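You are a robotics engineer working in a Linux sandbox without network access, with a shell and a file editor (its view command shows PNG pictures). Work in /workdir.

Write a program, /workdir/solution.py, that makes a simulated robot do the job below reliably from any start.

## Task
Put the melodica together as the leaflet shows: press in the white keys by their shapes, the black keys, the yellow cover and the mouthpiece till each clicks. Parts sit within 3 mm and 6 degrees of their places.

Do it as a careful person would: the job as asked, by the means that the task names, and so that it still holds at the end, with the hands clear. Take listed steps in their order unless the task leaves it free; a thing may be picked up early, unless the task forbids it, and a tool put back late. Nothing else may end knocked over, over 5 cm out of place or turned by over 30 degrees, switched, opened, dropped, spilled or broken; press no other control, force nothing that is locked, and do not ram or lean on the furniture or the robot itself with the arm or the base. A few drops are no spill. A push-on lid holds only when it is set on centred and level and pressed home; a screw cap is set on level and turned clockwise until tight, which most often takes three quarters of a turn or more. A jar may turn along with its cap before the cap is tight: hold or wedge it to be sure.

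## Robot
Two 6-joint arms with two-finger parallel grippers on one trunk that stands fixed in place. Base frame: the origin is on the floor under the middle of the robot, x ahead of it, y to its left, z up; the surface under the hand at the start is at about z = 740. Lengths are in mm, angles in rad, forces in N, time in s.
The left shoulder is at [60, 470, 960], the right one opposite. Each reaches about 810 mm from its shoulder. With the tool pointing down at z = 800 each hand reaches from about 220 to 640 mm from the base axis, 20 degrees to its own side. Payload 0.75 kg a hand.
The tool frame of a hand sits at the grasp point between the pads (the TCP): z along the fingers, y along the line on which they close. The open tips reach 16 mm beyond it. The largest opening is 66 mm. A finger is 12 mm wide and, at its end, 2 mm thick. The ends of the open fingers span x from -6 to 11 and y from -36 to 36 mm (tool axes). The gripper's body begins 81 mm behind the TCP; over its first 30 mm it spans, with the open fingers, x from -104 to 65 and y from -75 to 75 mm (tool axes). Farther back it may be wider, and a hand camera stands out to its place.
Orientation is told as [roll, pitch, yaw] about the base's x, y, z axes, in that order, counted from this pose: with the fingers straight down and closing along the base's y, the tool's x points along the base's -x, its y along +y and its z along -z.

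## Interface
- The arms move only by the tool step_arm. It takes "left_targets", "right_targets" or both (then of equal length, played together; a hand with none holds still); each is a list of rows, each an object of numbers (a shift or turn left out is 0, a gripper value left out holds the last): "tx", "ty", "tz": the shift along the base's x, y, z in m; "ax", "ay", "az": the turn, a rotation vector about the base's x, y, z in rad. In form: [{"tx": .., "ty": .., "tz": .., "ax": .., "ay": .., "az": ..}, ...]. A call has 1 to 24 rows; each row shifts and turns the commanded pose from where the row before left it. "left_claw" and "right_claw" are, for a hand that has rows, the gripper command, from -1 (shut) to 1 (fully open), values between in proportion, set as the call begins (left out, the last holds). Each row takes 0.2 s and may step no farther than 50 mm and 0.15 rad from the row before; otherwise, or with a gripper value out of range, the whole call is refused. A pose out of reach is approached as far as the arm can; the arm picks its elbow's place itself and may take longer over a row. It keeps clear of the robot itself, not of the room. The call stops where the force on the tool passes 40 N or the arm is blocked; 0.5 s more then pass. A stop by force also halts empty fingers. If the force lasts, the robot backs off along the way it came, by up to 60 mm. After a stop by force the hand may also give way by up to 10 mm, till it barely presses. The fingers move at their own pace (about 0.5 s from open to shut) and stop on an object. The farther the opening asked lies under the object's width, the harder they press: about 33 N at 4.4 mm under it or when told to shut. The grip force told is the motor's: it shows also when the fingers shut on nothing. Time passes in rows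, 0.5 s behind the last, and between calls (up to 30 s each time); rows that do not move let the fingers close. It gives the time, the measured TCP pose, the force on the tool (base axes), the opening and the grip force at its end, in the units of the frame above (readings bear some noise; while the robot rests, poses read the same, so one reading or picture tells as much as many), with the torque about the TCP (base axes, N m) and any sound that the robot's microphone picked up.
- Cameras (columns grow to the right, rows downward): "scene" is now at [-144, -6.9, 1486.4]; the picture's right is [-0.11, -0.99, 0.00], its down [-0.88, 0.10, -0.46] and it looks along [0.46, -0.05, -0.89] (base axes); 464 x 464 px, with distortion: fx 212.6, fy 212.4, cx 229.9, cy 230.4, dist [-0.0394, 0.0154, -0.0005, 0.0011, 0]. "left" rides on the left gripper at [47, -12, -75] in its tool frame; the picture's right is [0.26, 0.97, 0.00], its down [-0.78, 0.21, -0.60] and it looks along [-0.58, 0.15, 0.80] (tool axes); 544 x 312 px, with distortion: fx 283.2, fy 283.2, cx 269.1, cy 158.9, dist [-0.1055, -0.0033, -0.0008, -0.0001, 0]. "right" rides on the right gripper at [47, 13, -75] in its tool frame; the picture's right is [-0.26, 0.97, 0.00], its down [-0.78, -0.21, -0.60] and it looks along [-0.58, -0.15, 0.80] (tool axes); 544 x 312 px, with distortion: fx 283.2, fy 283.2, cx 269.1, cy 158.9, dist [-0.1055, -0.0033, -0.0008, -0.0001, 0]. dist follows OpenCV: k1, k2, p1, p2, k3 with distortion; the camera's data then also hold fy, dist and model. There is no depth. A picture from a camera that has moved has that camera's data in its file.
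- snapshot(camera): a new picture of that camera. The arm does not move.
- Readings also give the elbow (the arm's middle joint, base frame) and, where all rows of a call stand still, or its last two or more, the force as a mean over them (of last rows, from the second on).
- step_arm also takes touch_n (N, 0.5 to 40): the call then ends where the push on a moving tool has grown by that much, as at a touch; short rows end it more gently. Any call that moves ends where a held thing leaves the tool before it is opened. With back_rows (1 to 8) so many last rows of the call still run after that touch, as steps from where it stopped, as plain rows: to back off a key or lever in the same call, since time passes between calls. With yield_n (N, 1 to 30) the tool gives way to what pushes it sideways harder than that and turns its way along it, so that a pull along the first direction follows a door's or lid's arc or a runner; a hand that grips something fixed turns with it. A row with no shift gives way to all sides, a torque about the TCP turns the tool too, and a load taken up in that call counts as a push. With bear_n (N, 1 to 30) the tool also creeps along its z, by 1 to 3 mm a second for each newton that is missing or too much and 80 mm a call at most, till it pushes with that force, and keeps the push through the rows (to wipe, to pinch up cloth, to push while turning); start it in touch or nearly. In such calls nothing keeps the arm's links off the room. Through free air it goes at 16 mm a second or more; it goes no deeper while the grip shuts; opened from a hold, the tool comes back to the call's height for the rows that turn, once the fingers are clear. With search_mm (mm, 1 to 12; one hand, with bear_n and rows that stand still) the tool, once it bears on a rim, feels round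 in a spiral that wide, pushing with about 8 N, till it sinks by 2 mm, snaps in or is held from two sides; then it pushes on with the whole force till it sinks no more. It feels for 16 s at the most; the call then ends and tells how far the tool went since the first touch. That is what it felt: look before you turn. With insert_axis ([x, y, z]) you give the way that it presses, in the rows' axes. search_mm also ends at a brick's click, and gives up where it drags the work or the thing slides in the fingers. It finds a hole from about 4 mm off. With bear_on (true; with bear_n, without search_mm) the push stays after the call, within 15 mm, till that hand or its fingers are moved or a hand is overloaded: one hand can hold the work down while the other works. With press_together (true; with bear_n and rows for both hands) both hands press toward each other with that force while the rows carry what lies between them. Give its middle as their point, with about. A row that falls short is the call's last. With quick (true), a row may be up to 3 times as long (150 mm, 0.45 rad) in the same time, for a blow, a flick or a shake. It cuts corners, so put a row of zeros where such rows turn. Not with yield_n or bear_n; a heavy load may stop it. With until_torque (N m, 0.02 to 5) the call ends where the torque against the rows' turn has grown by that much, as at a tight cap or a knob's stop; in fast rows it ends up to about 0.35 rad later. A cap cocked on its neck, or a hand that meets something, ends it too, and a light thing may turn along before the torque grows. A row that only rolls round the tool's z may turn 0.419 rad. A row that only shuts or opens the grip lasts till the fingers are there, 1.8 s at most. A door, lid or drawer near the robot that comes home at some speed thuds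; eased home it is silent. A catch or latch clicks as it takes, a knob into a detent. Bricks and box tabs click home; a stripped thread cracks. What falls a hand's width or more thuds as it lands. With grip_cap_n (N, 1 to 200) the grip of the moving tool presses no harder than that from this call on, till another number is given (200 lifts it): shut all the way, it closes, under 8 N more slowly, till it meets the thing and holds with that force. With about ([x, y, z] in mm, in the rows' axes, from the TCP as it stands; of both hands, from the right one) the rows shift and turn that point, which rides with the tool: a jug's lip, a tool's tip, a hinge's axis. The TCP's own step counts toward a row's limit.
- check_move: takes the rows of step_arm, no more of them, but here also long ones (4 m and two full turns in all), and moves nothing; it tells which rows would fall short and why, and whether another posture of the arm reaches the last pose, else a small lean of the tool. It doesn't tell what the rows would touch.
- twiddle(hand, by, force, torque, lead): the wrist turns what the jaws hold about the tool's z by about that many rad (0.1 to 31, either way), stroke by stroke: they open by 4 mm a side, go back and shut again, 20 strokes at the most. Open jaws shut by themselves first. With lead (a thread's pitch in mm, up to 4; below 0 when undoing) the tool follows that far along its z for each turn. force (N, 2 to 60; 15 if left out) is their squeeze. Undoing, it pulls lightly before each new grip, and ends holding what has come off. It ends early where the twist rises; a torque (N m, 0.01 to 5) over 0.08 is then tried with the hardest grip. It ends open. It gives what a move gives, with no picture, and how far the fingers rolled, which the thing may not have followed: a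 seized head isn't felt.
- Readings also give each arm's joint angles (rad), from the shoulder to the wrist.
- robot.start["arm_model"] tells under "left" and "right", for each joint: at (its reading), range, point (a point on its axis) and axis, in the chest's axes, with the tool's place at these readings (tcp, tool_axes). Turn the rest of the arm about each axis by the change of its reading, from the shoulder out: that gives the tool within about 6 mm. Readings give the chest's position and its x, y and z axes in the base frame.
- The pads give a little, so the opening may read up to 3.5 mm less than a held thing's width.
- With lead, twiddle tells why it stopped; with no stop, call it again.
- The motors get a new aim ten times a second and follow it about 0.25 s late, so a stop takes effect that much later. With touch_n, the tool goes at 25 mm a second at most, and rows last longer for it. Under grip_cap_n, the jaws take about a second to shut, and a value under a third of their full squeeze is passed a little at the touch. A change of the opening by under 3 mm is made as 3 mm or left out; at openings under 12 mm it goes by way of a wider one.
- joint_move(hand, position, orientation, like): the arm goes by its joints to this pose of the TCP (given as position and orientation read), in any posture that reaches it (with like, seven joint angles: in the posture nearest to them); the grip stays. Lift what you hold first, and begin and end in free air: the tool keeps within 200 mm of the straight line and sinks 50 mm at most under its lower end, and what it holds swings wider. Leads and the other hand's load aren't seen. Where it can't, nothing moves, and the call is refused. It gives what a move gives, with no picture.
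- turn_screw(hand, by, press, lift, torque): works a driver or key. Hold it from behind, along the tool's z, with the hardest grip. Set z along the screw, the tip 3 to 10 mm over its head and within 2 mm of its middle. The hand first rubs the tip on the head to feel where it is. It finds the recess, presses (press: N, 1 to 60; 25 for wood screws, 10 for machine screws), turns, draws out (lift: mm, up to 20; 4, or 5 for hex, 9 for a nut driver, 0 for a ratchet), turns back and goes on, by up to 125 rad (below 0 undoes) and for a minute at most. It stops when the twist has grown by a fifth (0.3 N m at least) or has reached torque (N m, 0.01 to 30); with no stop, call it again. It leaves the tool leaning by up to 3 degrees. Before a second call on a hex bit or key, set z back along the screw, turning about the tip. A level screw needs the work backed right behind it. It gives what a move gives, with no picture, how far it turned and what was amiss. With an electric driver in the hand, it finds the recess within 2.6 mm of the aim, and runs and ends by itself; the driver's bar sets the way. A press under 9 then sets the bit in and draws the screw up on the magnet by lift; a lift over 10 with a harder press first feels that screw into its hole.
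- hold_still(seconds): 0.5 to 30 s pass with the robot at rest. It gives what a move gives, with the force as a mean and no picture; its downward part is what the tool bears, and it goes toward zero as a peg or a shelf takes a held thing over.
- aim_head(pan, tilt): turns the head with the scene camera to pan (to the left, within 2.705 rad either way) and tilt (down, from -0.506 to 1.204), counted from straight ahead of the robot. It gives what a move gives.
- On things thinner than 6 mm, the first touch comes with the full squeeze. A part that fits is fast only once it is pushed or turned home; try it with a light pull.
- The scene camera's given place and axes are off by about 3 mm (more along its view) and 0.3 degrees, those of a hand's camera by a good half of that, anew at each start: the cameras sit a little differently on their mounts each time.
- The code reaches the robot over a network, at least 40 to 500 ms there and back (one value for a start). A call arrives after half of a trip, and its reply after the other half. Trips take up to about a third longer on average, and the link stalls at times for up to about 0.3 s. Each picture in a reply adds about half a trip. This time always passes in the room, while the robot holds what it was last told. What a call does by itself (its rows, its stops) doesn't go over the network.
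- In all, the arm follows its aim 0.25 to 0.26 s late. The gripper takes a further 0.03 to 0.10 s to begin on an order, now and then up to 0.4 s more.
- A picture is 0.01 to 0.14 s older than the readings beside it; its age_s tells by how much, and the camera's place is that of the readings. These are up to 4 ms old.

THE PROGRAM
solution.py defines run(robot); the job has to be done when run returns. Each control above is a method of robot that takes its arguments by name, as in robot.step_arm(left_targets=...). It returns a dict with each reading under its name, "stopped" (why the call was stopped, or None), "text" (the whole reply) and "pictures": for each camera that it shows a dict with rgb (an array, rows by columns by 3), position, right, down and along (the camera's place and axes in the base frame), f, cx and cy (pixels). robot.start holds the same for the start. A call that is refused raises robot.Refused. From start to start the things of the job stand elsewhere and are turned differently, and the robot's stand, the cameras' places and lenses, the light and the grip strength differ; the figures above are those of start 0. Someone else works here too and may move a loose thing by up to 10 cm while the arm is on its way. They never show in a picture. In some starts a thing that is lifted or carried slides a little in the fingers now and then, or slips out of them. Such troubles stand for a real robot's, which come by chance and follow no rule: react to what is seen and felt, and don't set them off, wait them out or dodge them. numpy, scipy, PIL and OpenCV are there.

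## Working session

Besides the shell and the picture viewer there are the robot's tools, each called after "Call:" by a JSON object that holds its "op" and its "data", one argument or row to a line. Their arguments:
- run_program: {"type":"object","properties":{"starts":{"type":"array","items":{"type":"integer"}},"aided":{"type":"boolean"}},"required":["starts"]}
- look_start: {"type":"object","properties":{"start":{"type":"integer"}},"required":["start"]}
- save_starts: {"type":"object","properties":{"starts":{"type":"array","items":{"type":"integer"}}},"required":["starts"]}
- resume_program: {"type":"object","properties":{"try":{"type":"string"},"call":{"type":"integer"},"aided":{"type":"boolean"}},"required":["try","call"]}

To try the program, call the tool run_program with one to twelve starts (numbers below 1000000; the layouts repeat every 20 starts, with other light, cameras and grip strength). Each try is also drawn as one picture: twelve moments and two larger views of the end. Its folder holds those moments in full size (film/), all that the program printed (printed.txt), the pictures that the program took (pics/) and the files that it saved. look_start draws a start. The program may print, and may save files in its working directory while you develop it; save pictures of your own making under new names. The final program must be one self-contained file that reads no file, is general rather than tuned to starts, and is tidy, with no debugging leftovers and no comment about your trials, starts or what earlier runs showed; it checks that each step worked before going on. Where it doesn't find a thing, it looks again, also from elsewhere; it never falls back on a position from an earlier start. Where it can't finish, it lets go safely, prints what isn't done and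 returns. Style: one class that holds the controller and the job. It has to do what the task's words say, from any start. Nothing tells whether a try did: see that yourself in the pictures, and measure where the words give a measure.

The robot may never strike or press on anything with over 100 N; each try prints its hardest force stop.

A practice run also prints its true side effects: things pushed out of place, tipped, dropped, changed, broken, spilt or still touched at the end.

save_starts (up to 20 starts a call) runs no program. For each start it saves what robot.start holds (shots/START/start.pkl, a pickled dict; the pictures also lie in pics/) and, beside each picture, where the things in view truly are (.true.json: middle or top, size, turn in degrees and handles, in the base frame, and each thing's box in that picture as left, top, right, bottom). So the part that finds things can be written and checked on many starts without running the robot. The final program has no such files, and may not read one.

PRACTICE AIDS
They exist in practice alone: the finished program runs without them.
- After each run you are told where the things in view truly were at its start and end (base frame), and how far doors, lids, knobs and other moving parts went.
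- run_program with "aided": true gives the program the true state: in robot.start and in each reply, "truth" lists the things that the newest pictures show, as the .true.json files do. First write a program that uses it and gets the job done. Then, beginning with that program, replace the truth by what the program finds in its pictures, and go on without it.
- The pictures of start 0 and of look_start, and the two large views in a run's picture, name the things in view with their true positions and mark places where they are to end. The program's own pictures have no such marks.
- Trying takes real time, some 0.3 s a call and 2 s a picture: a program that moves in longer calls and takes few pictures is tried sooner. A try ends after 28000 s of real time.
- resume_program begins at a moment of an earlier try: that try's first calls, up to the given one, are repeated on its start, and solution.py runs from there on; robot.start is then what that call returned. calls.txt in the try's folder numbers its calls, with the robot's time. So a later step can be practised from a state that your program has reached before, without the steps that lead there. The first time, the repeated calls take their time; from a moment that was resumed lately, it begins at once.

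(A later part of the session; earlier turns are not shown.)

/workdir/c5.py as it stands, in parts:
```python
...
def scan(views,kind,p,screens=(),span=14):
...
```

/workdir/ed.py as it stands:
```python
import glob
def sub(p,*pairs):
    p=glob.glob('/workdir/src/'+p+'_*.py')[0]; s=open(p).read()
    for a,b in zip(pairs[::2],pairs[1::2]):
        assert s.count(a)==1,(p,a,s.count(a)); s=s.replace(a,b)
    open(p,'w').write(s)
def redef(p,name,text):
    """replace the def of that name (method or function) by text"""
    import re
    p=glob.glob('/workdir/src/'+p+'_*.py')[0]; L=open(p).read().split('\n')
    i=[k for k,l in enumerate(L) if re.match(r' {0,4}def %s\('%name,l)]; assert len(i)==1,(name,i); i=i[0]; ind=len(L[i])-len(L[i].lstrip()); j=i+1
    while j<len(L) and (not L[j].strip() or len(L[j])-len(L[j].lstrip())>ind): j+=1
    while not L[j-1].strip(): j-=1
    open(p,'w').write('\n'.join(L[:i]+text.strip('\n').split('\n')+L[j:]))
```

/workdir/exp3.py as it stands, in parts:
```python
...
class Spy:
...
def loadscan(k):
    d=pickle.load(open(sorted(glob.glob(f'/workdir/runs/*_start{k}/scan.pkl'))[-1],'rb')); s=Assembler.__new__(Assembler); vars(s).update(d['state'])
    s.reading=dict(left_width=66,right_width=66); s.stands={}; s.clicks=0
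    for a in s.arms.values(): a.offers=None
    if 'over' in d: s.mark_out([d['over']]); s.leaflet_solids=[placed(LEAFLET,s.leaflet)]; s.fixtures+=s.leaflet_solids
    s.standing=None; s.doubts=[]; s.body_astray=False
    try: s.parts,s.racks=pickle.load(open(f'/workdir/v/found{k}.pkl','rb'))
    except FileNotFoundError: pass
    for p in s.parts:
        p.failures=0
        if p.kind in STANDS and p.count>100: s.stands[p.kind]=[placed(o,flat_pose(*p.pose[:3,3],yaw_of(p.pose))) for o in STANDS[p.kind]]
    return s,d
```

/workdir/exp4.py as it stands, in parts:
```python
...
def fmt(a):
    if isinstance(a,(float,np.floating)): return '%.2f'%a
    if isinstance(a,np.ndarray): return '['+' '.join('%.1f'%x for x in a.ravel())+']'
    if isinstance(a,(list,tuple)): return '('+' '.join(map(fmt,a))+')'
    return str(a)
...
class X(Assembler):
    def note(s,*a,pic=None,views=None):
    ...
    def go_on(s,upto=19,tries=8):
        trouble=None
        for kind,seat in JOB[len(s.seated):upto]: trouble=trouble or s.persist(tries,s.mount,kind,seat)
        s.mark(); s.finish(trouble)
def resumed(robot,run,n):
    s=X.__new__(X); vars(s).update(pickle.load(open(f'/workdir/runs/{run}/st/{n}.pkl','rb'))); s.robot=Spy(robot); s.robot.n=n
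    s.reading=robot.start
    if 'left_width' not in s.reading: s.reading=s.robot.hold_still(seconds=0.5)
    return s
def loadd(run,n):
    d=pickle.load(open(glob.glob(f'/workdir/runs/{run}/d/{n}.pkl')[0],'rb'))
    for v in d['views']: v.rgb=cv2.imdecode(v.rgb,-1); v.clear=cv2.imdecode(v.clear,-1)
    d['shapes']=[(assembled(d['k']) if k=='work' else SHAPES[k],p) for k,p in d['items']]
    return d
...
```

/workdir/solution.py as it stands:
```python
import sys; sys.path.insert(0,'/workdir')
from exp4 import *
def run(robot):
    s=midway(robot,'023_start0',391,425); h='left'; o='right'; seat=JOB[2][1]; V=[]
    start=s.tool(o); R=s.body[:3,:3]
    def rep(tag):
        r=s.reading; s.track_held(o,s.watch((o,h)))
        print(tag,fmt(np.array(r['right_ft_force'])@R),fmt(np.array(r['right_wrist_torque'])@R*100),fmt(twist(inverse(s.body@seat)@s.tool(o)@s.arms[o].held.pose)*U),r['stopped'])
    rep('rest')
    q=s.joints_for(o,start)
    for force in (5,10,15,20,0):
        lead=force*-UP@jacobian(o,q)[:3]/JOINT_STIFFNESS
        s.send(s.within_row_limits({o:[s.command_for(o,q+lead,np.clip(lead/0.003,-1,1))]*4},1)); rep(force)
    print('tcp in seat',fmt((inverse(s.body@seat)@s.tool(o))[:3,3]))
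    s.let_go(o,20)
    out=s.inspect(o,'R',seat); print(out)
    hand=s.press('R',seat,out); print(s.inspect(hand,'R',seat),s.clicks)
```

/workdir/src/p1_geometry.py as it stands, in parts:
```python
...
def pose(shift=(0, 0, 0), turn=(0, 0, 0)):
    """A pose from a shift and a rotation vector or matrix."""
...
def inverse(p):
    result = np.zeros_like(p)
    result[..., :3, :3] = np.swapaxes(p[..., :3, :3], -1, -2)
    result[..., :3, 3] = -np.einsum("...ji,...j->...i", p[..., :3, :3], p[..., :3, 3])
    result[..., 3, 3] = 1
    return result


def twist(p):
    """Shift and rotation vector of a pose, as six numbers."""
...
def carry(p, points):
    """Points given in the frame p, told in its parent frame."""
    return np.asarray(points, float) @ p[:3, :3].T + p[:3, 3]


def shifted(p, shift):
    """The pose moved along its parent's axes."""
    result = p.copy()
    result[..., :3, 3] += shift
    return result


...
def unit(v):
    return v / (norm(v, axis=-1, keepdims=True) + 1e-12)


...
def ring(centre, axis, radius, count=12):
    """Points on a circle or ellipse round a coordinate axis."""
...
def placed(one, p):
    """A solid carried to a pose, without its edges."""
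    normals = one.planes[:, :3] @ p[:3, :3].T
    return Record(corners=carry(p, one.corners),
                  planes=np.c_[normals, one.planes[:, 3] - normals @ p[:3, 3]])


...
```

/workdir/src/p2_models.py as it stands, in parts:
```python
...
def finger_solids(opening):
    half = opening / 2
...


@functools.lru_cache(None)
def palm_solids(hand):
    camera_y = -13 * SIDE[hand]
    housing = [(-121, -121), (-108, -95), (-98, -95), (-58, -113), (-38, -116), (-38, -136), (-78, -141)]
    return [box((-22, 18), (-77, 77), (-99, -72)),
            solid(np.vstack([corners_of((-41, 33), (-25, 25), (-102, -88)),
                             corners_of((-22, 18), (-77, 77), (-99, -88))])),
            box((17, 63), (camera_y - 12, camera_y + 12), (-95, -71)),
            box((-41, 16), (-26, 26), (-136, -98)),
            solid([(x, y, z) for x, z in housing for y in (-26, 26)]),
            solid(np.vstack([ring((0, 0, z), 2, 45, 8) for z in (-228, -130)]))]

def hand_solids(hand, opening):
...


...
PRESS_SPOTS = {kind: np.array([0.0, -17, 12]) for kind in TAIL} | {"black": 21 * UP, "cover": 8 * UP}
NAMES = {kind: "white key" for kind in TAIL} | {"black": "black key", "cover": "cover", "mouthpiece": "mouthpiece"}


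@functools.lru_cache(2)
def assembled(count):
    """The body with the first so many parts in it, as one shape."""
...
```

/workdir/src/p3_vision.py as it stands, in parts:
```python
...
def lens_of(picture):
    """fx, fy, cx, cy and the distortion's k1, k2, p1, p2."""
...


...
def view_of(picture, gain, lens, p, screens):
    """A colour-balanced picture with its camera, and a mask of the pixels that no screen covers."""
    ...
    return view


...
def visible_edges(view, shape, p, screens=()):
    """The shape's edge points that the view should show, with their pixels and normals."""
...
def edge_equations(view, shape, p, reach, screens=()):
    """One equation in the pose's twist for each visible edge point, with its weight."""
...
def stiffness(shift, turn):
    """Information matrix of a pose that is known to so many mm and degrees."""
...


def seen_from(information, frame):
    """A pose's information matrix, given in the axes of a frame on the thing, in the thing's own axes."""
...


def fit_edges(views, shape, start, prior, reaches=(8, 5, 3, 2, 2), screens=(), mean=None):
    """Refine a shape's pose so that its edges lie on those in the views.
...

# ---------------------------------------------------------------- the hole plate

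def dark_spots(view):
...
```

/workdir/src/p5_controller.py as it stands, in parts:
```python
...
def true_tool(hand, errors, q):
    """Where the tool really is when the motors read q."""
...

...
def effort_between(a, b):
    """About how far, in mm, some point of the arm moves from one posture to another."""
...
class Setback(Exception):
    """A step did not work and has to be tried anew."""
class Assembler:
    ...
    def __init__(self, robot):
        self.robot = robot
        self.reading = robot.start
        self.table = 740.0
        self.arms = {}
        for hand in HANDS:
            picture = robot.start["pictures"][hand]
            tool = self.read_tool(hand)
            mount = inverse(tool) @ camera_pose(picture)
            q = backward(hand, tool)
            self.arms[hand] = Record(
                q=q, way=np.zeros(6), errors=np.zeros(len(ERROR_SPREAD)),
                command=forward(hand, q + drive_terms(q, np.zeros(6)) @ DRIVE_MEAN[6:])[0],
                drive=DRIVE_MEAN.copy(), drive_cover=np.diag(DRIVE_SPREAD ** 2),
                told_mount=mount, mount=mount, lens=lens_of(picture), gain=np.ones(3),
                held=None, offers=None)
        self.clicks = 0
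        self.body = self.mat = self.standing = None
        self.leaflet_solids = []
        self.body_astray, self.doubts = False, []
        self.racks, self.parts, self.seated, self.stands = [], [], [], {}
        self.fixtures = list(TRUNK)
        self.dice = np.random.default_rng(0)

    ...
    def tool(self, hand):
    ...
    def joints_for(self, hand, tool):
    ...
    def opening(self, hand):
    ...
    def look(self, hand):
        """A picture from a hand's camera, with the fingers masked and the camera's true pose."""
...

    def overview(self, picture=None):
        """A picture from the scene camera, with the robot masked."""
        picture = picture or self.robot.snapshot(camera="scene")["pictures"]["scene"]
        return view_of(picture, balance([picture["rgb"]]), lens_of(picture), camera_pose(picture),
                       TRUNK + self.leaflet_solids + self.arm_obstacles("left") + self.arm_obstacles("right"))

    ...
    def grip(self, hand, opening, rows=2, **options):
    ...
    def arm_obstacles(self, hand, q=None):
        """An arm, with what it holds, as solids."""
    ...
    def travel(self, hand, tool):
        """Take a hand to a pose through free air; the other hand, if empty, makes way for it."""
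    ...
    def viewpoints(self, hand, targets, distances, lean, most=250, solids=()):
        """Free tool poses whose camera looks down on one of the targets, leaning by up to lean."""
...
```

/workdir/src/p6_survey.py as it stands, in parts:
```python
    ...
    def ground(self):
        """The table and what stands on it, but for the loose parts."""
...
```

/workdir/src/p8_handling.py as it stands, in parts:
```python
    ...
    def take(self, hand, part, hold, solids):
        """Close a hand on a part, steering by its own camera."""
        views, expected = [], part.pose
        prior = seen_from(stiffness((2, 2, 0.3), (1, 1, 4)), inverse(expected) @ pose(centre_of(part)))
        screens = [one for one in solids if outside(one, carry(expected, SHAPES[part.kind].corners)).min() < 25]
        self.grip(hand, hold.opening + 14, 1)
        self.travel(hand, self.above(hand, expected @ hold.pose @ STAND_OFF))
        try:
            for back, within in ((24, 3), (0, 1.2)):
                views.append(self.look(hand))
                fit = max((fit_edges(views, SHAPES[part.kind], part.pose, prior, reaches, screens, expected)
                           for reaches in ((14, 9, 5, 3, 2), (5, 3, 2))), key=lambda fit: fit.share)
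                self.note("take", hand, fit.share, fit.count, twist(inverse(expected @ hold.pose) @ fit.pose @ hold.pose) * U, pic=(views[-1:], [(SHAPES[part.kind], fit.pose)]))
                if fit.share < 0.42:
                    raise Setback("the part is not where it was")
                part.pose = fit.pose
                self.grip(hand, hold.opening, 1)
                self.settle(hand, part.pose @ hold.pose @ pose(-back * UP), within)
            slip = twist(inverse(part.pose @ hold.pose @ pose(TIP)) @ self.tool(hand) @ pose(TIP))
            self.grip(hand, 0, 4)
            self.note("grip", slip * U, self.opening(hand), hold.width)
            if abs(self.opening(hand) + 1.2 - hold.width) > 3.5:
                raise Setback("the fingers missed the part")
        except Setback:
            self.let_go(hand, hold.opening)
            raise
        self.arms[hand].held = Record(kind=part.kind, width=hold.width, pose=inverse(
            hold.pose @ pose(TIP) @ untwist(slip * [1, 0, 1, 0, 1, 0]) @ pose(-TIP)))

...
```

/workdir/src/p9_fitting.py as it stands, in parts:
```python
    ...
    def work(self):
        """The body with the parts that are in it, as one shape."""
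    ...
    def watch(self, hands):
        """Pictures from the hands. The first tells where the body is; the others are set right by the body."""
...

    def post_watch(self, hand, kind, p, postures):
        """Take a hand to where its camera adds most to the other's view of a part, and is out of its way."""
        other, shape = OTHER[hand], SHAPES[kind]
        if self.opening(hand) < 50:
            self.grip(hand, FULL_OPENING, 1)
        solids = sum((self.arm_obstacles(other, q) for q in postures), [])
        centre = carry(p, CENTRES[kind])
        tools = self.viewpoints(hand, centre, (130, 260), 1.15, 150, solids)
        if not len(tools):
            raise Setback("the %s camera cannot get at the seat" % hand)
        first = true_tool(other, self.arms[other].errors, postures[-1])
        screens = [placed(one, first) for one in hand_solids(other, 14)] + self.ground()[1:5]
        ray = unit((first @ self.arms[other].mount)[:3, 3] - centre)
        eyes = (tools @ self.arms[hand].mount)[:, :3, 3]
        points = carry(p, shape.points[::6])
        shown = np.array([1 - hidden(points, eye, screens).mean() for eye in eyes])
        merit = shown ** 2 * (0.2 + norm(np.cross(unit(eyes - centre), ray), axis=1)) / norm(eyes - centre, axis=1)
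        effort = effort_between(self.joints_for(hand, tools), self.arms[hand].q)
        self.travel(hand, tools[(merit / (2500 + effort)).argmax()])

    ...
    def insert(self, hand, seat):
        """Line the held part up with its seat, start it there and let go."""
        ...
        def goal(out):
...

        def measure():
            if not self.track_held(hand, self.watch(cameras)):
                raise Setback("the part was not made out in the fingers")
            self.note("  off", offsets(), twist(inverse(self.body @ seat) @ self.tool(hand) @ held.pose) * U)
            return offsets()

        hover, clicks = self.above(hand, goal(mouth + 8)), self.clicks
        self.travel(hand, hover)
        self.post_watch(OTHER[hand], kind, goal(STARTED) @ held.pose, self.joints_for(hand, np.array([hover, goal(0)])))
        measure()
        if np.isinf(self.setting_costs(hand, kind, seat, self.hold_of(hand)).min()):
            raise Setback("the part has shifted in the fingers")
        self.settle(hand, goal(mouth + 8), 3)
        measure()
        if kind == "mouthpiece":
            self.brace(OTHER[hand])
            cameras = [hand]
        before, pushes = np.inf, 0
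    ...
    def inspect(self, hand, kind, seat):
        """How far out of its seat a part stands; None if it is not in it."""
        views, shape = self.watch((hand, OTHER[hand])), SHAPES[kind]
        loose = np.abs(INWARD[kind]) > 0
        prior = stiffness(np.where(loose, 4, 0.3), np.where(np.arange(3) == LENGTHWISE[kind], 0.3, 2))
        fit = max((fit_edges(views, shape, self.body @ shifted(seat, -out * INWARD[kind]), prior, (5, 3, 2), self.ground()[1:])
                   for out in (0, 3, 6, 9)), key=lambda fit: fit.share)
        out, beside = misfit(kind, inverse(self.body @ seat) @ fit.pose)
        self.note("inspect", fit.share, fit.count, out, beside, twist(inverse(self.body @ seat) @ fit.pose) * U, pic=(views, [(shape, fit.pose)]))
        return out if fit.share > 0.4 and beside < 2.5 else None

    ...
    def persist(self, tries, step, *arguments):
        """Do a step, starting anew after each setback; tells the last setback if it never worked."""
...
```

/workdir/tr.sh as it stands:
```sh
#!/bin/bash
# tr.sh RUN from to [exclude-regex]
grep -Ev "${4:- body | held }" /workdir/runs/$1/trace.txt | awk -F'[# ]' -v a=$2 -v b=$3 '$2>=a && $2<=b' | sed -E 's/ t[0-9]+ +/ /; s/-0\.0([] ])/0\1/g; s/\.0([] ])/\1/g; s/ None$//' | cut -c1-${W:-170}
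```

```bash
cd /workdir && W=100 ./tr.sh 021_start0 110 215 | paste - - | cut -c1-200; echo; W=100 ./tr.sh 021_start0 290 340 | paste - - | cut -c1-200
```

```text
#115 stock	#115 MARK 0 cpu 23.40
#115 PICK L right [375.2 -494.4 755.7] [0 0 1] 8.55 ([0 -18.1 8.7] [0 0.5 -0.9])	#118 take right 0.89 107 [0.1 0 0 0.2 0 0.1]
#121 take right 0.89 217 [0.2 -0.1 -0.2 -0.1 -0.4 -0.2]	#125 grip [-0.3 -0.5 0.7 -0.2 0.1 0.1] 19.10 20.30
#127 CHAIN right 5.81 ([-0.1 -18 8.5] [0 0.5 -0.9])	#132 off (43.31 2.10) [-1.8 -0.9 42.6 1.1 0 0.2]
#135 off (16.53 0.36) [0.2 0 16.2 -0.5 -0.3 -0.2]	#136 line (13.52 1.11)
#137 line (13.52 1.01)	#138 line (13.42 0.75)
#141 off (8.92 0.54) [-0.2 -0.5 8.7 0.4 0.2 0.1]	#142 push 9 0 [-0.3 0.1 -0.1]
#144 off (8.99 0.83) [-0.3 -0.6 8.7 0.5 0.3 0.4]	#145 line (20.07 2.16)
#146 line (16.68 2.04)	#147 line (16.09 1.78)
#148 line (15.98 1.47)	#149 line (16.01 1.21)
#150 line (15.09 0.88)	#153 off (8.69 0.40) [-0.2 0.1 8.6 0.2 0.5 0.3]
#154 push 9 0 [0.1 0.1 -0.2]	#156 off (8.64 0.77) [-0.3 0.2 8.5 0.2 0.7 0.6]
#157 line (12.09 1.13)	#158 line (16.84 0.97)
#159 line (16.04 0.76)	#162 off (9.10 0.55) [-0.1 0.4 8.7 0.6 0.4 0.2]
#163 push 9 0 [0.2 -0.1 0.2]	#165 off (9.12 0.41) [-0.1 0.3 8.8 0.5 0.7 0.2]
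#166 line (14.85 1.14)	#167 line (16.49 1.80)
#168 line (17.40 1.94)	#169 line (11.87 1.16)
#170 line (14.48 0.47)	#173 off (8.86 0.42) [-0.1 -0.3 8.6 0.3 0.5 0.2]
#174 push 9 0 [-0.1 -0.1 -0.1]	#176 off (8.84 0.51) [-0.2 -0.4 8.6 0.3 0.7 0.2]
#177 line (11.36 2.20)	#178 line (14.68 0.91)
#179 line (14.97 0.32)	#182 off (10.88 2.35) [-1.4 1.8 9.9 1.6 0.4 0]
#183 line (16.51 0.85)	#184 line (16.01 0.41)
#187 off (8.84 0.55) [-0.2 0.4 8.7 0.3 0.3 0.3]	#188 push 9 0 [0.7 -0.4 0.3]
#190 off (9.22 0.13) [0 0.1 9.2 0 0.4 0]	#191 line (11.86 0.55)
#194 off (9.14 1.55) [-1.4 0.4 9 0.2 0.9 0.1]	#195 line (18.67 1.97)
#196 line (15.93 1.37)	#197 line (13.42 1.30)
#198 line (15.01 0.30)	#201 off (12.19 3.64) [-3.2 1.1 12 -0.3 0.8 0.4]
#202 SETBACK the part did not find its seat	#203 MARK 0 cpu 28.93
#203 CHAIN right 10.66 ([-0.2 -17.3 7.3] [0 0.5 -0.9])	#207 off (41.44 0.64) [0.5 0.3 41.2 -0.3 -0.1 -0.1]
#210 off (14.90 0.71) [0.4 -0.6 14.8 -0.2 0 0]	#211 line (16.00 0.99)
#212 line (12.95 1.55)	#213 line (13.45 0.90)
#214 line (15.25 0.76)	

#290 line (15.35 0.45)	#293 off (8.84 1.15) [-0.2 -1 8.7 0.2 0.4 0.6]
#294 push 9 0 [-0.3 -0.5 1.9]	#296 off (10.18 1.71) [-1 -1.1 10.1 0.1 0.9 0.4]
#297 line (13.81 1.72)	#298 line (13.81 1.77)
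#299 line (16.35 1.39)	#300 line (17.12 0.61)
#303 off (8.85 0.63) [-0.3 0 8.6 0.3 0.4 0.5]	#304 push 9 0 [-1.4 -0.5 4.7]
#306 off (13.33 2.63) [-2.4 0.5 13.3 -0.1 0.8 0.2]	#307 line (16.86 2.01)
#308 line (14.90 1.06)	#309 line (16.12 0.78)
#312 off (11.38 2.84) [-2.5 1 11.3 0 0.7 0.2]	#313 line (19.43 2.96)
#314 line (12.95 0.41)	#317 off (6.26 0.51) [0.3 0.4 5.9 0.6 0.2 0]
#321 inspect 0.40 224 4.56 0.12 [0.1 0 4.1 -0.7 0 -0.1]	#330 push 11 0 [-3.1 -1 -3.1]
#331 push 17 1 [-2.3 -1.2 -6.2]	#337 inspect 0.97 234 -0.64 0.29 [-0.1 -0.2 -0.7 -0.1 -0.1 0]
#337 MARK 1 cpu 33.24	#337 PICK M right [506.8 -485.2 749.1] [0 0 -1] 7.53 ([0 40.1 6] [0 0.7 0.7]) ([0 13.6 6] [0 0.5 -0.
#340 take right 0.88 87 [-0.8 -0.2 0.5 0.1 -0.2 -0.1]	
```

```bash
cd /workdir && cat > c6.py <<'E'
from c5 import *
BARE={k:Record(**vars(s)|dict(tone=np.where(s.tone==LIGHT,PLAIN,s.tone))) for k,s in SHAPES.items()}
for run in sys.argv[1:]:
    ns=sorted(int(os.path.basename(f)[:-4]) for f in glob.glob(f'runs/{run}/d/*.pkl'))
    for j,n in enumerate(ns):
        d=loadd(run,n); kind,p=d['items'][0]
        if len(d['items'])<2 or (len(d['views'])==2 and j%int(os.environ.get('ST',1))): continue
        h=d['views'][0].hand; tip=d['tools'][h]@pose(TIP)
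        if len(d['views'])==2:
            s,c=scan(d['views'],kind,p); p=p@pose((0,s[c.argmax()],0))
        elif kind=='R' and 'start0' in run: p=p@pose((0,-7.5,0))
        prior = seen_from(stiffness((2, 0.1, 0.5), (0.3, 3, 0.3)), inverse(p) @ tip)
        F=[fit_edges(d['views'],sh[kind],p,prior,(5,3,2,2)) for sh in (SHAPES,BARE)]
        print(n,kind,len(d['views']),*[fmt((f.share,twist(inverse(p)@f.pose)*U)) for f in F])
E
ST=6 python c6.py 023_start0 021_start0 021_start4
```

```text
402 R 1 (0.47 [-0.0 0.1 -0.1 0.3 -0.0 0.0]) (0.89 [-0.0 -0.0 -0.6 1.1 -0.0 0.0])
421 R 2 (0.66 [-0.0 -0.2 -0.1 0.2 0.0 0.0]) (0.74 [-0.0 -0.3 -0.1 0.1 0.1 -0.0])
447 R 2 (0.67 [0.0 -0.2 0.2 0.3 -0.0 0.0]) (0.67 [-0.0 -0.1 0.2 0.3 -0.0 0.0])
479 R 2 (0.61 [-0.0 -0.0 0.1 -0.2 -0.1 -0.0]) (0.63 [0.0 -0.0 -0.1 0.1 -0.1 0.0])
525 R 2 (0.61 [0.0 -0.1 -0.1 -0.0 0.0 -0.0]) (0.62 [-0.0 -0.0 -0.0 -0.0 0.0 0.0])
127 L 1 (0.89 [0.0 -0.0 -0.0 0.0 -0.2 0.0]) (0.93 [0.0 -0.0 -0.0 0.0 -0.2 0.0])
144 L 2 (0.79 [0.0 -0.0 0.0 -0.0 -0.0 0.0]) (0.84 [0.0 -0.0 -0.0 0.0 -0.0 -0.0])
176 L 2 (0.82 [-0.0 -0.0 0.0 -0.0 0.0 0.0]) (0.85 [-0.0 0.0 -0.0 -0.0 0.0 -0.0])
207 L 2 (0.76 [0.0 0.0 -0.0 0.0 -0.1 0.0]) (0.84 [-0.0 0.5 -0.2 0.4 -0.2 0.1])
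239 L 2 (0.81 [0.0 -0.0 0.0 -0.0 -0.0 0.0]) (0.84 [0.0 0.1 -0.1 0.1 -0.0 -0.0])
270 L 2 (0.83 [-0.0 -0.0 0.0 -0.0 0.1 -0.0]) (0.89 [-0.0 0.1 -0.0 0.1 0.1 -0.0])
296 L 2 (0.80 [-0.0 0.0 -0.1 0.0 -0.1 -0.0]) (0.89 [-0.0 0.1 -0.1 0.1 -0.1 -0.0])
349 M 1 (0.45 [0.0 0.0 -0.0 -0.1 -0.1 0.0]) (0.67 [0.1 -0.4 0.0 0.2 -0.1 0.1])
351 M 1 (0.72 [0.0 0.0 0.0 -0.0 -0.1 -0.0]) (0.73 [0.0 0.0 0.0 -0.0 -0.1 -0.0])
364 M 1 (0.84 [-0.0 0.1 -0.0 0.1 0.1 -0.0]) (0.84 [-0.0 0.1 -0.0 0.1 0.1 -0.0])
405 R 1 (0.58 [-0.0 0.2 0.4 -0.3 0.0 -0.0]) (0.86 [-0.0 0.1 0.1 -0.0 0.0 -0.0])
418 R 2 (0.64 [0.0 -0.1 -1.0 1.1 -0.0 0.0]) (0.66 [0.0 -0.2 -1.2 1.2 -0.0 0.0])
453 R 2 (0.70 [0.1 -0.2 -1.2 1.2 -0.0 0.2]) (0.70 [0.0 -0.2 -1.2 1.2 -0.0 0.1])
483 R 2 (0.76 [0.1 0.2 0.6 0.7 -0.1 0.2]) (0.79 [0.1 0.2 0.6 0.7 -0.1 0.2])
519 R 2 (0.82 [0.1 0.4 -0.1 0.5 -0.1 0.2]) (0.83 [0.1 0.4 -0.2 0.5 -0.1 0.2])
129 L 1 (0.66 [-0.0 0.1 0.2 -0.2 0.0 0.0]) (0.73 [-0.0 -0.4 0.1 -0.1 0.0 -0.0])
168 M 1 (0.75 [-0.0 0.0 -0.1 -0.1 0.1 0.0]) (0.75 [-0.0 0.1 -0.1 -0.2 0.1 -0.0])
176 M 2 (0.83 [-0.0 -0.0 -0.0 -0.0 -0.1 -0.0]) (0.88 [-0.0 0.0 -0.0 -0.1 -0.1 0.0])
202 R 1 (0.71 [-0.0 -0.0 0.1 -0.1 0.0 -0.1]) (0.75 [-0.0 -0.0 0.1 -0.1 0.0 -0.0])
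207 R 2 (0.74 [-0.0 -0.1 0.1 0.0 0.0 -0.0]) (0.81 [-0.1 -0.1 0.1 0.0 -0.2 -0.2])
```

```bash
cd /workdir && cat > /tmp/e.py <<'E'
from ed import *
sub('p2','''NAMES = {kind: "white key"''','''NAMES = {kind: "white key"''',
'''@functools.lru_cache(2)
def assembled''','''@functools.lru_cache(None)
def shaded(kind, ends_only=False):
    """A part's shape as it shows in a hand's shadow, or just those edges that run across its length."""
    shape = SHAPES[kind]
    keep = (np.abs(shape.along[:, LENGTHWISE[kind]]) < 0.7) | (not ends_only)
    edges = {name: getattr(shape, name)[keep] for name in ("points", "along", "faces", "across", "sharp")}
    return Record(**vars(shape) | edges | {"tone": np.where(shape.tone == LIGHT, PLAIN, shape.tone)[keep]})


@functools.lru_cache(2)
def assembled''')
sub('p3','''# ---------------------------------------------------------------- the hole plate
''','''def end_evidence(views, kind, p, screens):
    """How well a part's ends, shoulders and pegs show where the pose has them."""
    total = 0.0
    for view in views:
        found = edge_equations(view, shaded(kind, True), p, 3, screens)
        slope = np.abs(found.edges.slope[:, LENGTHWISE[kind]])
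        hit = np.sqrt(found.weight) * np.exp(-0.5 * found.offset ** 2 / (0.6 ** 2 + (0.4 * slope) ** 2))
        total += np.minimum(slope / 0.8, 1) @ (hit - 0.15)
    return total


def fit_part(views, kind, expected, prior, screens=(), other_starts=()):
    """A part's pose from near by. Its long edges fit wherever it lies along them, so that is
    searched by itself; the result's lead tells how clearly the place beats all others."""
    def fit_from(start):
        return max((fit_edges(views, shaded(kind), start, prior, reaches, screens)
                    for reaches in ((12, 8, 5, 3, 2), (5, 3, 2))), key=lambda fit: fit.share)

    first = best = fit_from(expected)
    for start in other_starts:
        if best.share > 0.7:
            break
        fit = fit_from(start)
        if fit.share > max(first.share + 0.12, best.share) and fit.count > 0.6 * first.count:
            best = fit
    axis, shifts = np.eye(3)[LENGTHWISE[kind]], np.arange(-22, 23) * 0.7
    moved = shifts - (inverse(best.pose) @ expected)[:3, 3] @ axis
    scores = np.array([end_evidence(views, kind, best.pose @ pose(shift * axis), screens) for shift in shifts])
    scores += 2.5 * np.exp(-0.5 * (moved / 2.5) ** 2)
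    shift = shifts[scores.argmax()]
    if abs(shift) > 1:
        best = fit_edges(views, shaded(kind), best.pose @ pose(shift * axis), prior, (3, 2, 2), screens)
    best.lead = scores.max() - scores[np.abs(shifts - shift) > 2.5].max()
    return best


# ---------------------------------------------------------------- the hole plate
''')
redef('p8','track_held','''
    def track_held(self, hand, views, screens=()):
        """Measure anew how a part sits between a hand's fingers; tells whether that was plain to see."""
        held, tip = self.arms[hand].held, self.tool(hand) @ pose(TIP)
        prior = seen_from(stiffness((2, 0.15, 1), (0.4, 3, 0.4)), inverse(held.pose) @ pose(TIP))
        slid = [tip @ pose((x, 0, z), (0, turn, 0)) @ pose(-TIP) @ held.pose for turn, (x, z)
                in itertools.product((0, 0.15, -0.15, 0.3, -0.3, 0.5, -0.5), ((0, 0), (0, 4), (4, 2), (-4, 2)))]
        fit = fit_part(views, held.kind, slid[0], prior, screens, slid[1:])
        self.note("held", hand, fit.share, fit.count, fit.lead, twist(inverse(tip) @ fit.pose @ inverse(held.pose) @ pose(TIP)) * U, pic=(views, [(SHAPES[held.kind], fit.pose), (self.work(), self.body)]))
        if fit.share > 0.45:
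            held.pose = inverse(self.tool(hand)) @ fit.pose
        return fit.share > 0.45 and fit.lead > 3
''')
sub('p8','''        views, expected = [], part.pose
''','''        views, expected = [], part.pose
''','''                fit = max((fit_edges(views, SHAPES[part.kind], part.pose, prior, reaches, screens, expected)
                           for reaches in ((14, 9, 5, 3, 2), (5, 3, 2))), key=lambda fit: fit.share)
                self.note("take", hand, fit.share, fit.count, ''','''                fit = fit_part(views, part.kind, part.pose, prior, screens, [shifted(expected, shift) for shift in ring((0, 0, 0), 2, 5, 6)])
                self.note("take", hand, fit.share, fit.count, fit.lead, ''',
'if fit.share < 0.42:','if fit.share < 0.48:')
E
python /tmp/e.py 2>&1 || PYTHONPATH=. python /tmp/e.py; cat src/p7_planning.py src/p6_survey.py
```

```text
    # ------------------------------------------------------------ planning

    def obstacles(self, but=None):
        """All that is on and round the table, as solids."""
        return (self.ground() + self.fixtures + sum(self.stands.values(), [])
                + [one for part in self.parts if part is not but for one in solids_of(part)])

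    def stance_costs(self, hand, tools, openings, solids):
        """What it costs a hand to work at each of the tool poses; infinite where it cannot."""
        cost = np.full(len(tools), np.inf)
        index = np.flatnonzero(tools[:, 2, 2] < -0.2)
        cost[index] = strain(self.joints_for(hand, tools[index])) + 0.1 * sum(
            strain(self.joints_for(hand, away)) for away in (tools[index] @ STAND_OFF, shifted(tools[index], 55 * UP)))
        cost = crowding(hand, tools, openings, solids, cost)
        index = np.flatnonzero(np.isfinite(cost))
        cost[index] += barrier(self.arm_room(hand, self.joints_for(hand, tools[index]), self.fixtures, 20, 20) - 4, 3)
        return cost

    def picks(self, hand, part):
        """The holds by which a hand can take a part where it lies."""
        holds, solids = grasps_of(part.kind), self.obstacles(part)
        wide, narrow = (self.stance_costs(hand, part.pose @ holds.pose, holds.width + more, solids) for more in (12, 6))
        return charged(holds, np.minimum(wide, narrow + 2), opening=holds.width + np.where(wide < narrow + 2, 12, 6))

    def setting_costs(self, hand, kind, seat, holds):
        """For each way round and each hold, what it costs a hand to bring a part into its seat."""
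        tools = (SYMMETRY[kind][:, None] @ holds.pose).reshape(-1, 4, 4)
        widths, solids = np.tile(holds.width, len(SYMMETRY[kind])), self.obstacles()
        cost = self.stance_costs(hand, self.body @ shifted(seat, -STARTED * INWARD[kind]) @ tools, widths + 5, solids)
        home = crowding(hand, self.body @ seat @ tools, widths + 2, solids, cost)
        return np.minimum(home, cost + 2).reshape(len(SYMMETRY[kind]), -1)

    def offers(self, hand):
        """Easy tool poses, with their costs, at which a hand can hold a part out to the other one."""
        arm = self.arms[hand]
        if arm.offers is None:
            tools = np.tile(np.eye(4), (20000, 1, 1))
            tools[:, :3, :3] = Rotation.random(len(tools), self.dice).as_matrix()
            tools[:, :3, 3] = self.dice.uniform((270, -40, self.table + 75), (380, 40, self.table + 170), (len(tools), 3))
            tools = tools[(tools[:, 2, 2] < 0.1) & (tools[:, 1, 2] * SIDE[hand] < 0.3)]
            cost = strain(self.joints_for(hand, tools)) + (tools[:, 2, 3] - self.table - 75) / 60 + (tools[:, 0, 3] - 270) / 150
            tools, cost = tools[cost < 4], cost[cost < 4]
            free = self.arm_room(hand, self.joints_for(hand, tools), self.fixtures + self.clutter()) > 22
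            arm.offers = Record(pose=tools[free], cost=cost[free])
        return arm.offers

    def meeting_costs(self, giver, offers, relative):
        """For each offer, the cost of both hands' postures when the taker's tool is so placed to the giver's."""
        tools = offers.pose @ relative
        low = spread_out(tools, OUTLINE)[..., 2].min(1) - self.table
        return offers.cost + strain(self.joints_for(OTHER[giver], tools)) + barrier(low - 60, 5)

    def passing_costs(self, giver, hold, others, limit):
        """The costs of the other holds, with that of passing a part on to them from this hold added."""
        relatives = inverse(hold.pose) @ others.pose
        solids = hand_solids(giver, round(hold.width + 10)) + finger_blades(round(hold.width))
        cost = others.cost + hold.cost + HANDOVER_COST
        cost[(cost > limit) | (norm(spread_out(relatives, [-95 * UP])[:, 0] + 95 * UP, axis=1) < 90)] = np.inf
        cost = crowding(OTHER[giver], relatives, others.width + 12, solids, cost, 3)
        for back, more in ((0, 0), (25, 12)):
            cost[np.isinf(crowding(OTHER[giver], relatives @ pose(-back * UP), others.width + more, solids, cost, 2))] = np.inf
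        for i in np.flatnonzero(np.isfinite(cost)):
            cost[i] += self.meeting_costs(giver, some(self.offers(giver), np.s_[:500]), relatives[i]).min()
        return cost

    def best_chain(self, hand, kind, seat, holds, endings, limit=np.inf):
        """The cheapest row of holds, hand after hand, from one of these to one that sets the part in."""
        best = Record(cost=limit, holds=[])
        if not len(holds.cost):
            return best
        direct = holds.cost + self.setting_costs(hand, kind, seat, holds).min(0)
        if direct.min() < best.cost:
            best = Record(cost=direct.min(), holds=[some(holds, direct.argmin())])
        chains = [[hold] for hold in each(varied(holds, 24))]
        for giver in (hand, OTHER[hand]):
            for chain in chains:
                cost = self.passing_costs(giver, chain[-1], endings[OTHER[giver]], best.cost)
                if cost.min(initial=np.inf) < best.cost:
                    best = Record(cost=cost.min(), holds=chain + [some(endings[OTHER[giver]], cost.argmin())])
            if giver == hand:
                spare = best.cost - HANDOVER_COST - endings[hand].cost.min(initial=1e3) - 2
                chains = self.relays(giver, kind, chains[:5], min(spare, 100))
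        return best

    def relays(self, giver, kind, chains, limit):
        """The chains, carried on by holds in which the other hand only passes the part back."""
        longer = []
        for chain in chains:
            if chain[-1].cost + HANDOVER_COST < limit:
                holds = varied(grasps_of(kind), 250)
                holds = charged(holds, self.passing_costs(giver, chain[-1], holds, limit) - holds.cost)
                longer += [chain + [hold] for hold in each(varied(holds, 40 // len(chains)))]
        return longer

    def endings(self, kind, seat):
        """For each hand, good holds from which it can set a part into its seat."""
        holds = grasps_of(kind)
        return {hand: varied(charged(holds, self.setting_costs(hand, kind, seat, holds).min(0)), 30 * len(SYMMETRY[kind][:5]))
                for hand in HANDS}

    def choose_pick(self, kind, seat):
        """The part, hand and hold with which a seat is filled most easily."""
        endings, choice, limit = self.endings(kind, seat), None, 100.0
        options = [(part, hand, self.picks(hand, part)) for part in self.parts if part.kind == kind for hand in HANDS]
        for part, hand, holds in sorted(options, key=lambda option: option[2].cost.min(initial=np.inf)):
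            holds.cost += 4 * part.failures + 60 * max(0.7 - part.share, 0) + 3 * min(part.failures, 1) * self.dice.random(len(holds.cost))
            chain = self.best_chain(hand, kind, seat, holds, endings, limit)
            if chain.holds:
                choice, limit = (part, hand, chain), chain.cost
        return choice

    # ------------------------------------------------------------ the table

    def survey(self):
        """Find the table's edges, the leaflet and the body in the scene camera's pictures."""
        self.leaflet_solids = []
        first = self.overview()
        self.mark_out([first])
        for hand in HANDS:
            self.park(hand)
        view = self.overview()
        self.mark_out([first, view])
        self.leaflet_solids = [placed(LEAFLET, find_leaflet(view, self.mat))]
        self.fixtures += self.leaflet_solids
        view.clear[silhouette(view, self.leaflet_solids) > 0] = 0
        self.body = find_body(view, self.table)
        if self.body is None:
            raise Setback("the body was not found")

    def mark_out(self, views):
        """Find the table, and keep the arms off the walls beyond its far and right edges."""
        self.mat = find_mat(views, self.table)
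        if not self.mat:
            raise Setback("the table was not found")
        far, side = self.mat.half + 5
        self.fixtures = TRUNK + [placed(box(xs, ys, (0, 1200)), self.mat.pose) for xs, ys in (
            ((far, far + 500), (-1500, 1500)), ((-1500, far + 500), (-side - 500, -side)))]

    def sweep(self, hand):
        """Pictures that show each place on a hand's side of the table about three times."""
        far, side = self.mat.half
        cells = carry(self.mat.pose, corners_of(np.arange(far - 20, -far, -30), np.arange(15 - side, side, 30), [10]))
        cells = cells[(cells[:, 0] > 180) & (cells[:, 1] * SIDE[hand] > -30)
                      & (norm(cells[:, :2] - SHOULDER[hand][:2], axis=1) < 760)]
        cells = cells[outside(*self.leaflet_solids, cells) > 0]
        self.park(OTHER[hand])
        self.grip(hand, FULL_OPENING, 1)
        tools = self.viewpoints(hand, cells, (200, 290), 0.5, 400)
        probe = self.look(hand)
        seen = []
        for tool in tools:
            probe.pose = tool @ self.arms[hand].mount
            eye = probe.pose[:3, 3]
            seen.append(sample(probe.clear, pixels_of(probe, cells)) * (norm(cells - eye, axis=1) < 370)
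                        * ~hidden(cells, eye, TRUNK[:1] + self.leaflet_solids))
        seen, need, chosen = np.array(seen), np.full(len(cells), 3.0), []
        while len(seen) and (seen @ need).max() > 22:
            chosen.append((seen @ need).argmax())
            need = np.maximum(need - seen[chosen[-1]], 0)
            seen[norm(tools[:, :3, 3] - tools[chosen[-1], :3, 3], axis=1) < 50] = 0
        return self.tour(hand, tools[chosen])

    def ground(self):
        """The table and what stands on it, but for the loose parts."""
        return ([box((0, 1200), (-1000, 1000), (600, self.table - 1))] + [placed(one, self.body) for one in BODY.solids]
                + [placed(one, self.body @ part.pose) for part in self.seated for one in SHAPES[part.kind].solids[:2]]
                + [placed(one, rack.pose) for rack in self.racks for one in rack.shape.solids])

    def take_stock(self):
        """Look over the whole table for the racks and the loose parts."""
        views = [view for hand in HANDS for view in self.sweep(hand)]
        self.note("stock", views=views)
        cells, shares = self.materials_over(views, np.zeros(3), np.inf)
        woods = clumps(cells[(shares["wood"] > 0.5) & (cells[:, 2] < cells[0, 2] + 1)], 10)
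        racks = [find_rack(views, wood, self.table) for wood in woods[:2] if len(wood) > 1200]
        self.racks = [rack for rack in racks if rack.share > 0.3]
        self.parts = find_parts(views, cells, shares, self.ground())
        for part in self.parts[::-1]:
            if part.kind in STANDS and part.pose[2, 3] > self.table + 11:
                self.stands[part.kind] = [placed(one, flat_pose(*part.pose[:3, 3], yaw_of(part.pose))) for one in STANDS[part.kind]]

    def look_about(self, point):
        """Look anew at the parts that lie round a point."""
        point = np.r_[point[:2], self.table + 15]
        hand = "left" if point[1] > 0 else "right"
        self.grip(hand, FULL_OPENING, 1)
        self.park(OTHER[hand])
        tools = self.viewpoints(hand, point, (200, 270), 0.6)
        views = self.tour(hand, tools[far_apart((tools @ self.arms[hand].mount)[:, :3, 3], 5)])
        found = find_parts(views, *self.materials_over(views, point, 170), self.ground())
        for part in found:
            part.failures = max([old.failures for old in self.parts if overlap(part, old)], default=0)
        self.note("about", point, *[(p.kind, centre_of(p), p.share) for p in found], pic=(views, [(SHAPES[p.kind], p.pose) for p in found]))
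        found = [part for part in found if norm(centre_of(part) - point) < 140]
        self.parts = found + [old for old in self.parts if norm(centre_of(old) - point) > 100
                              and not any(overlap(part, old) for part in found)]

    def materials_over(self, views, point, radius):
        """Cells over the table round a point, and how far the views agree on each material in them."""
        far, side = self.mat.half - 16
        cells = carry(self.mat.pose, corners_of(np.arange(far, -far, -3), np.arange(-side, side, 3), (4, 10, 16, 22, 28, 34)))
        cells = cells[(cells[:, 0] > 150) & (norm(cells[:, :2] - point[:2], axis=1) < radius)
                      & (outside(*self.leaflet_solids, cells) > 8)].astype(np.float32)
        top = [placed(box((x, x + far), (y, y + side / 2), (-1, 0)), self.mat.pose)
               for x in (-far, 0) for y in side * np.arange(-1, 1, 0.5)]
        return cells, occupancy(views, cells, top, TRUNK + self.leaflet_solids + [placed(one, self.body) for one in self.work().solids])
```

```bash
cd /workdir && cat > /tmp/e.py <<'E'
from ed import *
sub('p5','''    def overview(self, picture=None):''','''    def blank_view(self, hand):
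        """A view without a picture, to try out what a hand's camera would see past its open fingers."""
        arm = self.arms[hand]
        return view_of(self.robot.start["pictures"][hand], 0, arm.lens, arm.mount, finger_solids(FULL_OPENING))

    def overview(self, picture=None):''')
sub('p5','view_of(self.robot.start["pictures"][hand], 0,','view_of({"rgb": np.zeros(arm.size)}, 1,',
'lens=lens_of(picture), gain=np.ones(3),','lens=lens_of(picture), size=picture["rgb"].shape, gain=np.ones(3),')
sub('p6','probe = self.look(hand)','probe = self.blank_view(hand)')
redef('p9','post_watch','''
    def post_watch(self, hand, kind, p, postures, elsewhere=False):
        """Take a hand to where its camera adds most to the other's view of a part, and is out of its way."""
        other, arm, probe = OTHER[hand], self.arms[hand], self.blank_view(hand)
        if self.opening(hand) < 50:
            self.grip(hand, FULL_OPENING, 1)
        solids = sum((self.arm_obstacles(other, q) for q in postures), [])
        centre = carry(p, CENTRES[kind])
        for count, farthest in ((300, 240), (1500, 340)):
            tools = self.viewpoints(hand, ring(centre, 2, 25), (120, farthest), 1.15, count, solids)[:100]
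            if elsewhere:
                tools = tools[norm(((tools - self.tool(hand)) @ arm.mount)[:, :3, 3], axis=1) > 60]
            if len(tools) > 25:
                break
        if not len(tools):
            raise Setback("the %s camera cannot get at the seat" % hand)
        first = true_tool(other, self.arms[other].errors, postures[-1])
        screens = [placed(one, first) for one in hand_solids(other, 14)] + self.ground()[1:5]
        ray = unit((inverse(p) @ first @ self.arms[other].mount)[:3, 3] - CENTRES[kind])
        merits = []
        for tool in tools:
            probe.pose = tool @ arm.mount
            slope = visible_edges(probe, shaded(kind), p, screens).slope
            ends, depth = np.minimum(np.abs([slope[:, LENGTHWISE[kind]], slope @ ray]), 2).sum(1) + 1e-3
            merits.append(1 / (1 / ends + 2 / depth) / (3000 + effort_between(self.joints_for(hand, tool), arm.q)))
        self.travel(hand, tools[np.argmax(merits)])
''')
sub('p9','''        def measure():
            if not self.track_held(hand, self.watch(cameras)):
                raise Setback("the part was not made out in the fingers")
''','''        def post(elsewhere):
            self.post_watch(OTHER[hand], kind, goal(mouth + 5) @ held.pose,
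                            self.joints_for(hand, np.array([hover, goal(0)])), elsewhere)

        def measure(anew=False):
            views = self.watch(cameras)
            while anew or not self.track_held(hand, views, self.ground()[1:]):
                if len(views) > 3 or len(cameras) < 2:
                    raise Setback("the part was not made out in the fingers")
                post(True)
                views, anew = views[1:] + self.watch(cameras), False
''','''        self.post_watch(OTHER[hand], kind, goal(STARTED) @ held.pose, self.joints_for(hand, np.array([hover, goal(0)])))
''','''        post(False)
''','''        def measure(anew=False):''','''        def measure():''','while anew or not','while not','views, anew = views[1:] + self.watch(cameras), False','views = views[1:] + self.watch(cameras)',
'self.watch((hand, OTHER[hand])), SHAPES[kind]','self.watch((hand, OTHER[hand])), shaded(kind)','pic=(views, [(shape, fit.pose)])','pic=(views, [(SHAPES[kind], fit.pose)])')
E
PYTHONPATH=. python /tmp/e.py; python - <<'E'
import re
s=open('/workdir/exp4.py').read()
s=s.replace("    s.reading=robot.start\n","    s.reading=robot.start\n    for a in s.arms.values(): a.size=(312,544,3)\n")
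open('/workdir/exp4.py','w').write(s)
s=open('/workdir/exp3.py').read()
s=s.replace("for a in s.arms.values(): a.offers=None","for a in s.arms.values(): a.offers=None; a.size=(312,544,3)")
open('/workdir/exp3.py','w').write(s)
E
cat summ.py; cat > full.py <<'E'
import sys; sys.path.insert(0,'/workdir')
from exp4 import *
def run(robot):
    s=X(Spy(robot)); print(s.persist(3,s.survey) or s.persist(3,s.calibrate) or s.persist(3,s.take_stock)); s.go_on(tries=4)
E
cp full.py solution.py; timeout 100 python mock.py 2 | tail -5
```

```text
import sys,re,glob
for r in sorted(glob.glob('/workdir/runs/%s*/trace.txt'%sys.argv[1]),key=lambda r:int(re.search(r'start(\d+)',r)[1])):
    o=''
    for l in open(r):
        w=l.split(); t=w[2]
        if t=='MARK': o+=' |%s%s:'%(w[3],w[0] if len(sys.argv)>2 else '')
        elif t=='PICK': o+=w[3][0]
        elif t=='grip': o+='g'
        elif t=='line': o+='.'
        elif t=='push': o+=w[3]+('!' if w[4]!='0' else ',')
        elif t=='inspect': o+='(%.0f)'%float(w[5]) if float(w[3])>.55 else '(%.0f?%s)'%(float(w[5]),w[3])
        elif t=='SETBACK': o+='<%s %s>'%(w[0],' '.join(w[3:]).replace('the ',''))
        elif t=='UPSET': o+='^'
        elif t in('about','stock','nudge'): o+='['+t+']'
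    print(r.split('/')[-2],o.replace('(-0)','').replace('(0)','').replace('(-1)',''),l.split()[0],l.split()[1])
Stopped: the part was not made out in the fingers. Not in place: 10 x white key, 7 x black key, 1 x cover, 1 x mouthpiece.
2 cpu 10 t 81 calls 66 pics 25 ['#39 k0 the part was not made out in the fingers', '#49 k0 the part was not made out in the fingers', '#59 k0 the part was not made out in the fingers', '']
```

```bash
cd /workdir && grep -n "fit_edges" mock.py; sed -n 1,60p mock.py | cut -c1-200 | grep -n "def \|dev\."
```

```text
18:dev.fit_edges=lambda views,shape,start,*a,**k: Record(pose=start,share=.9,count=100)
4:    def __init__(s,a): s.a=a; s.r=dict(left_width=66.,right_width=66.,time_s=0,text='',stopped=None); s.pics=0; s.cmd={h:a.arms[h].command for h in HANDS}; s.width=0
5:    def step_arm(s,**kw):
15:    def snapshot(s,camera):
18:dev.fit_edges=lambda views,shape,start,*a,**k: Record(pose=start,share=.9,count=100)
20:    def note(s,*a,**k): X.note(s,*a)
21:    def mark(s): pass
22:    def command_for(s,h,q,way): return forward(h,q)[0]
23:    def learn_drive(s,*a): pass
24:    def take(s,h,part,hold,*a):
26:    def push(s,ways,forces):
28:    def look_about(s,p): s.note('look about',p)
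29:    def take_stock(s): s.note('stock')
```

```bash
cd /workdir && sed -i '18a dev.fit_part=lambda views,kind,start,*a,**k: Record(pose=start,share=.9,count=100,lead=9)' mock.py && sed -i 's/def push(s,ways,forces):/def push(s,ways,forces,far=0):/' mock.py && timeout 300 python mock.py 2 | tail -5
```

```text
All parts are in place.
2 cpu 35 t 1123 calls 955 pics 327 
```

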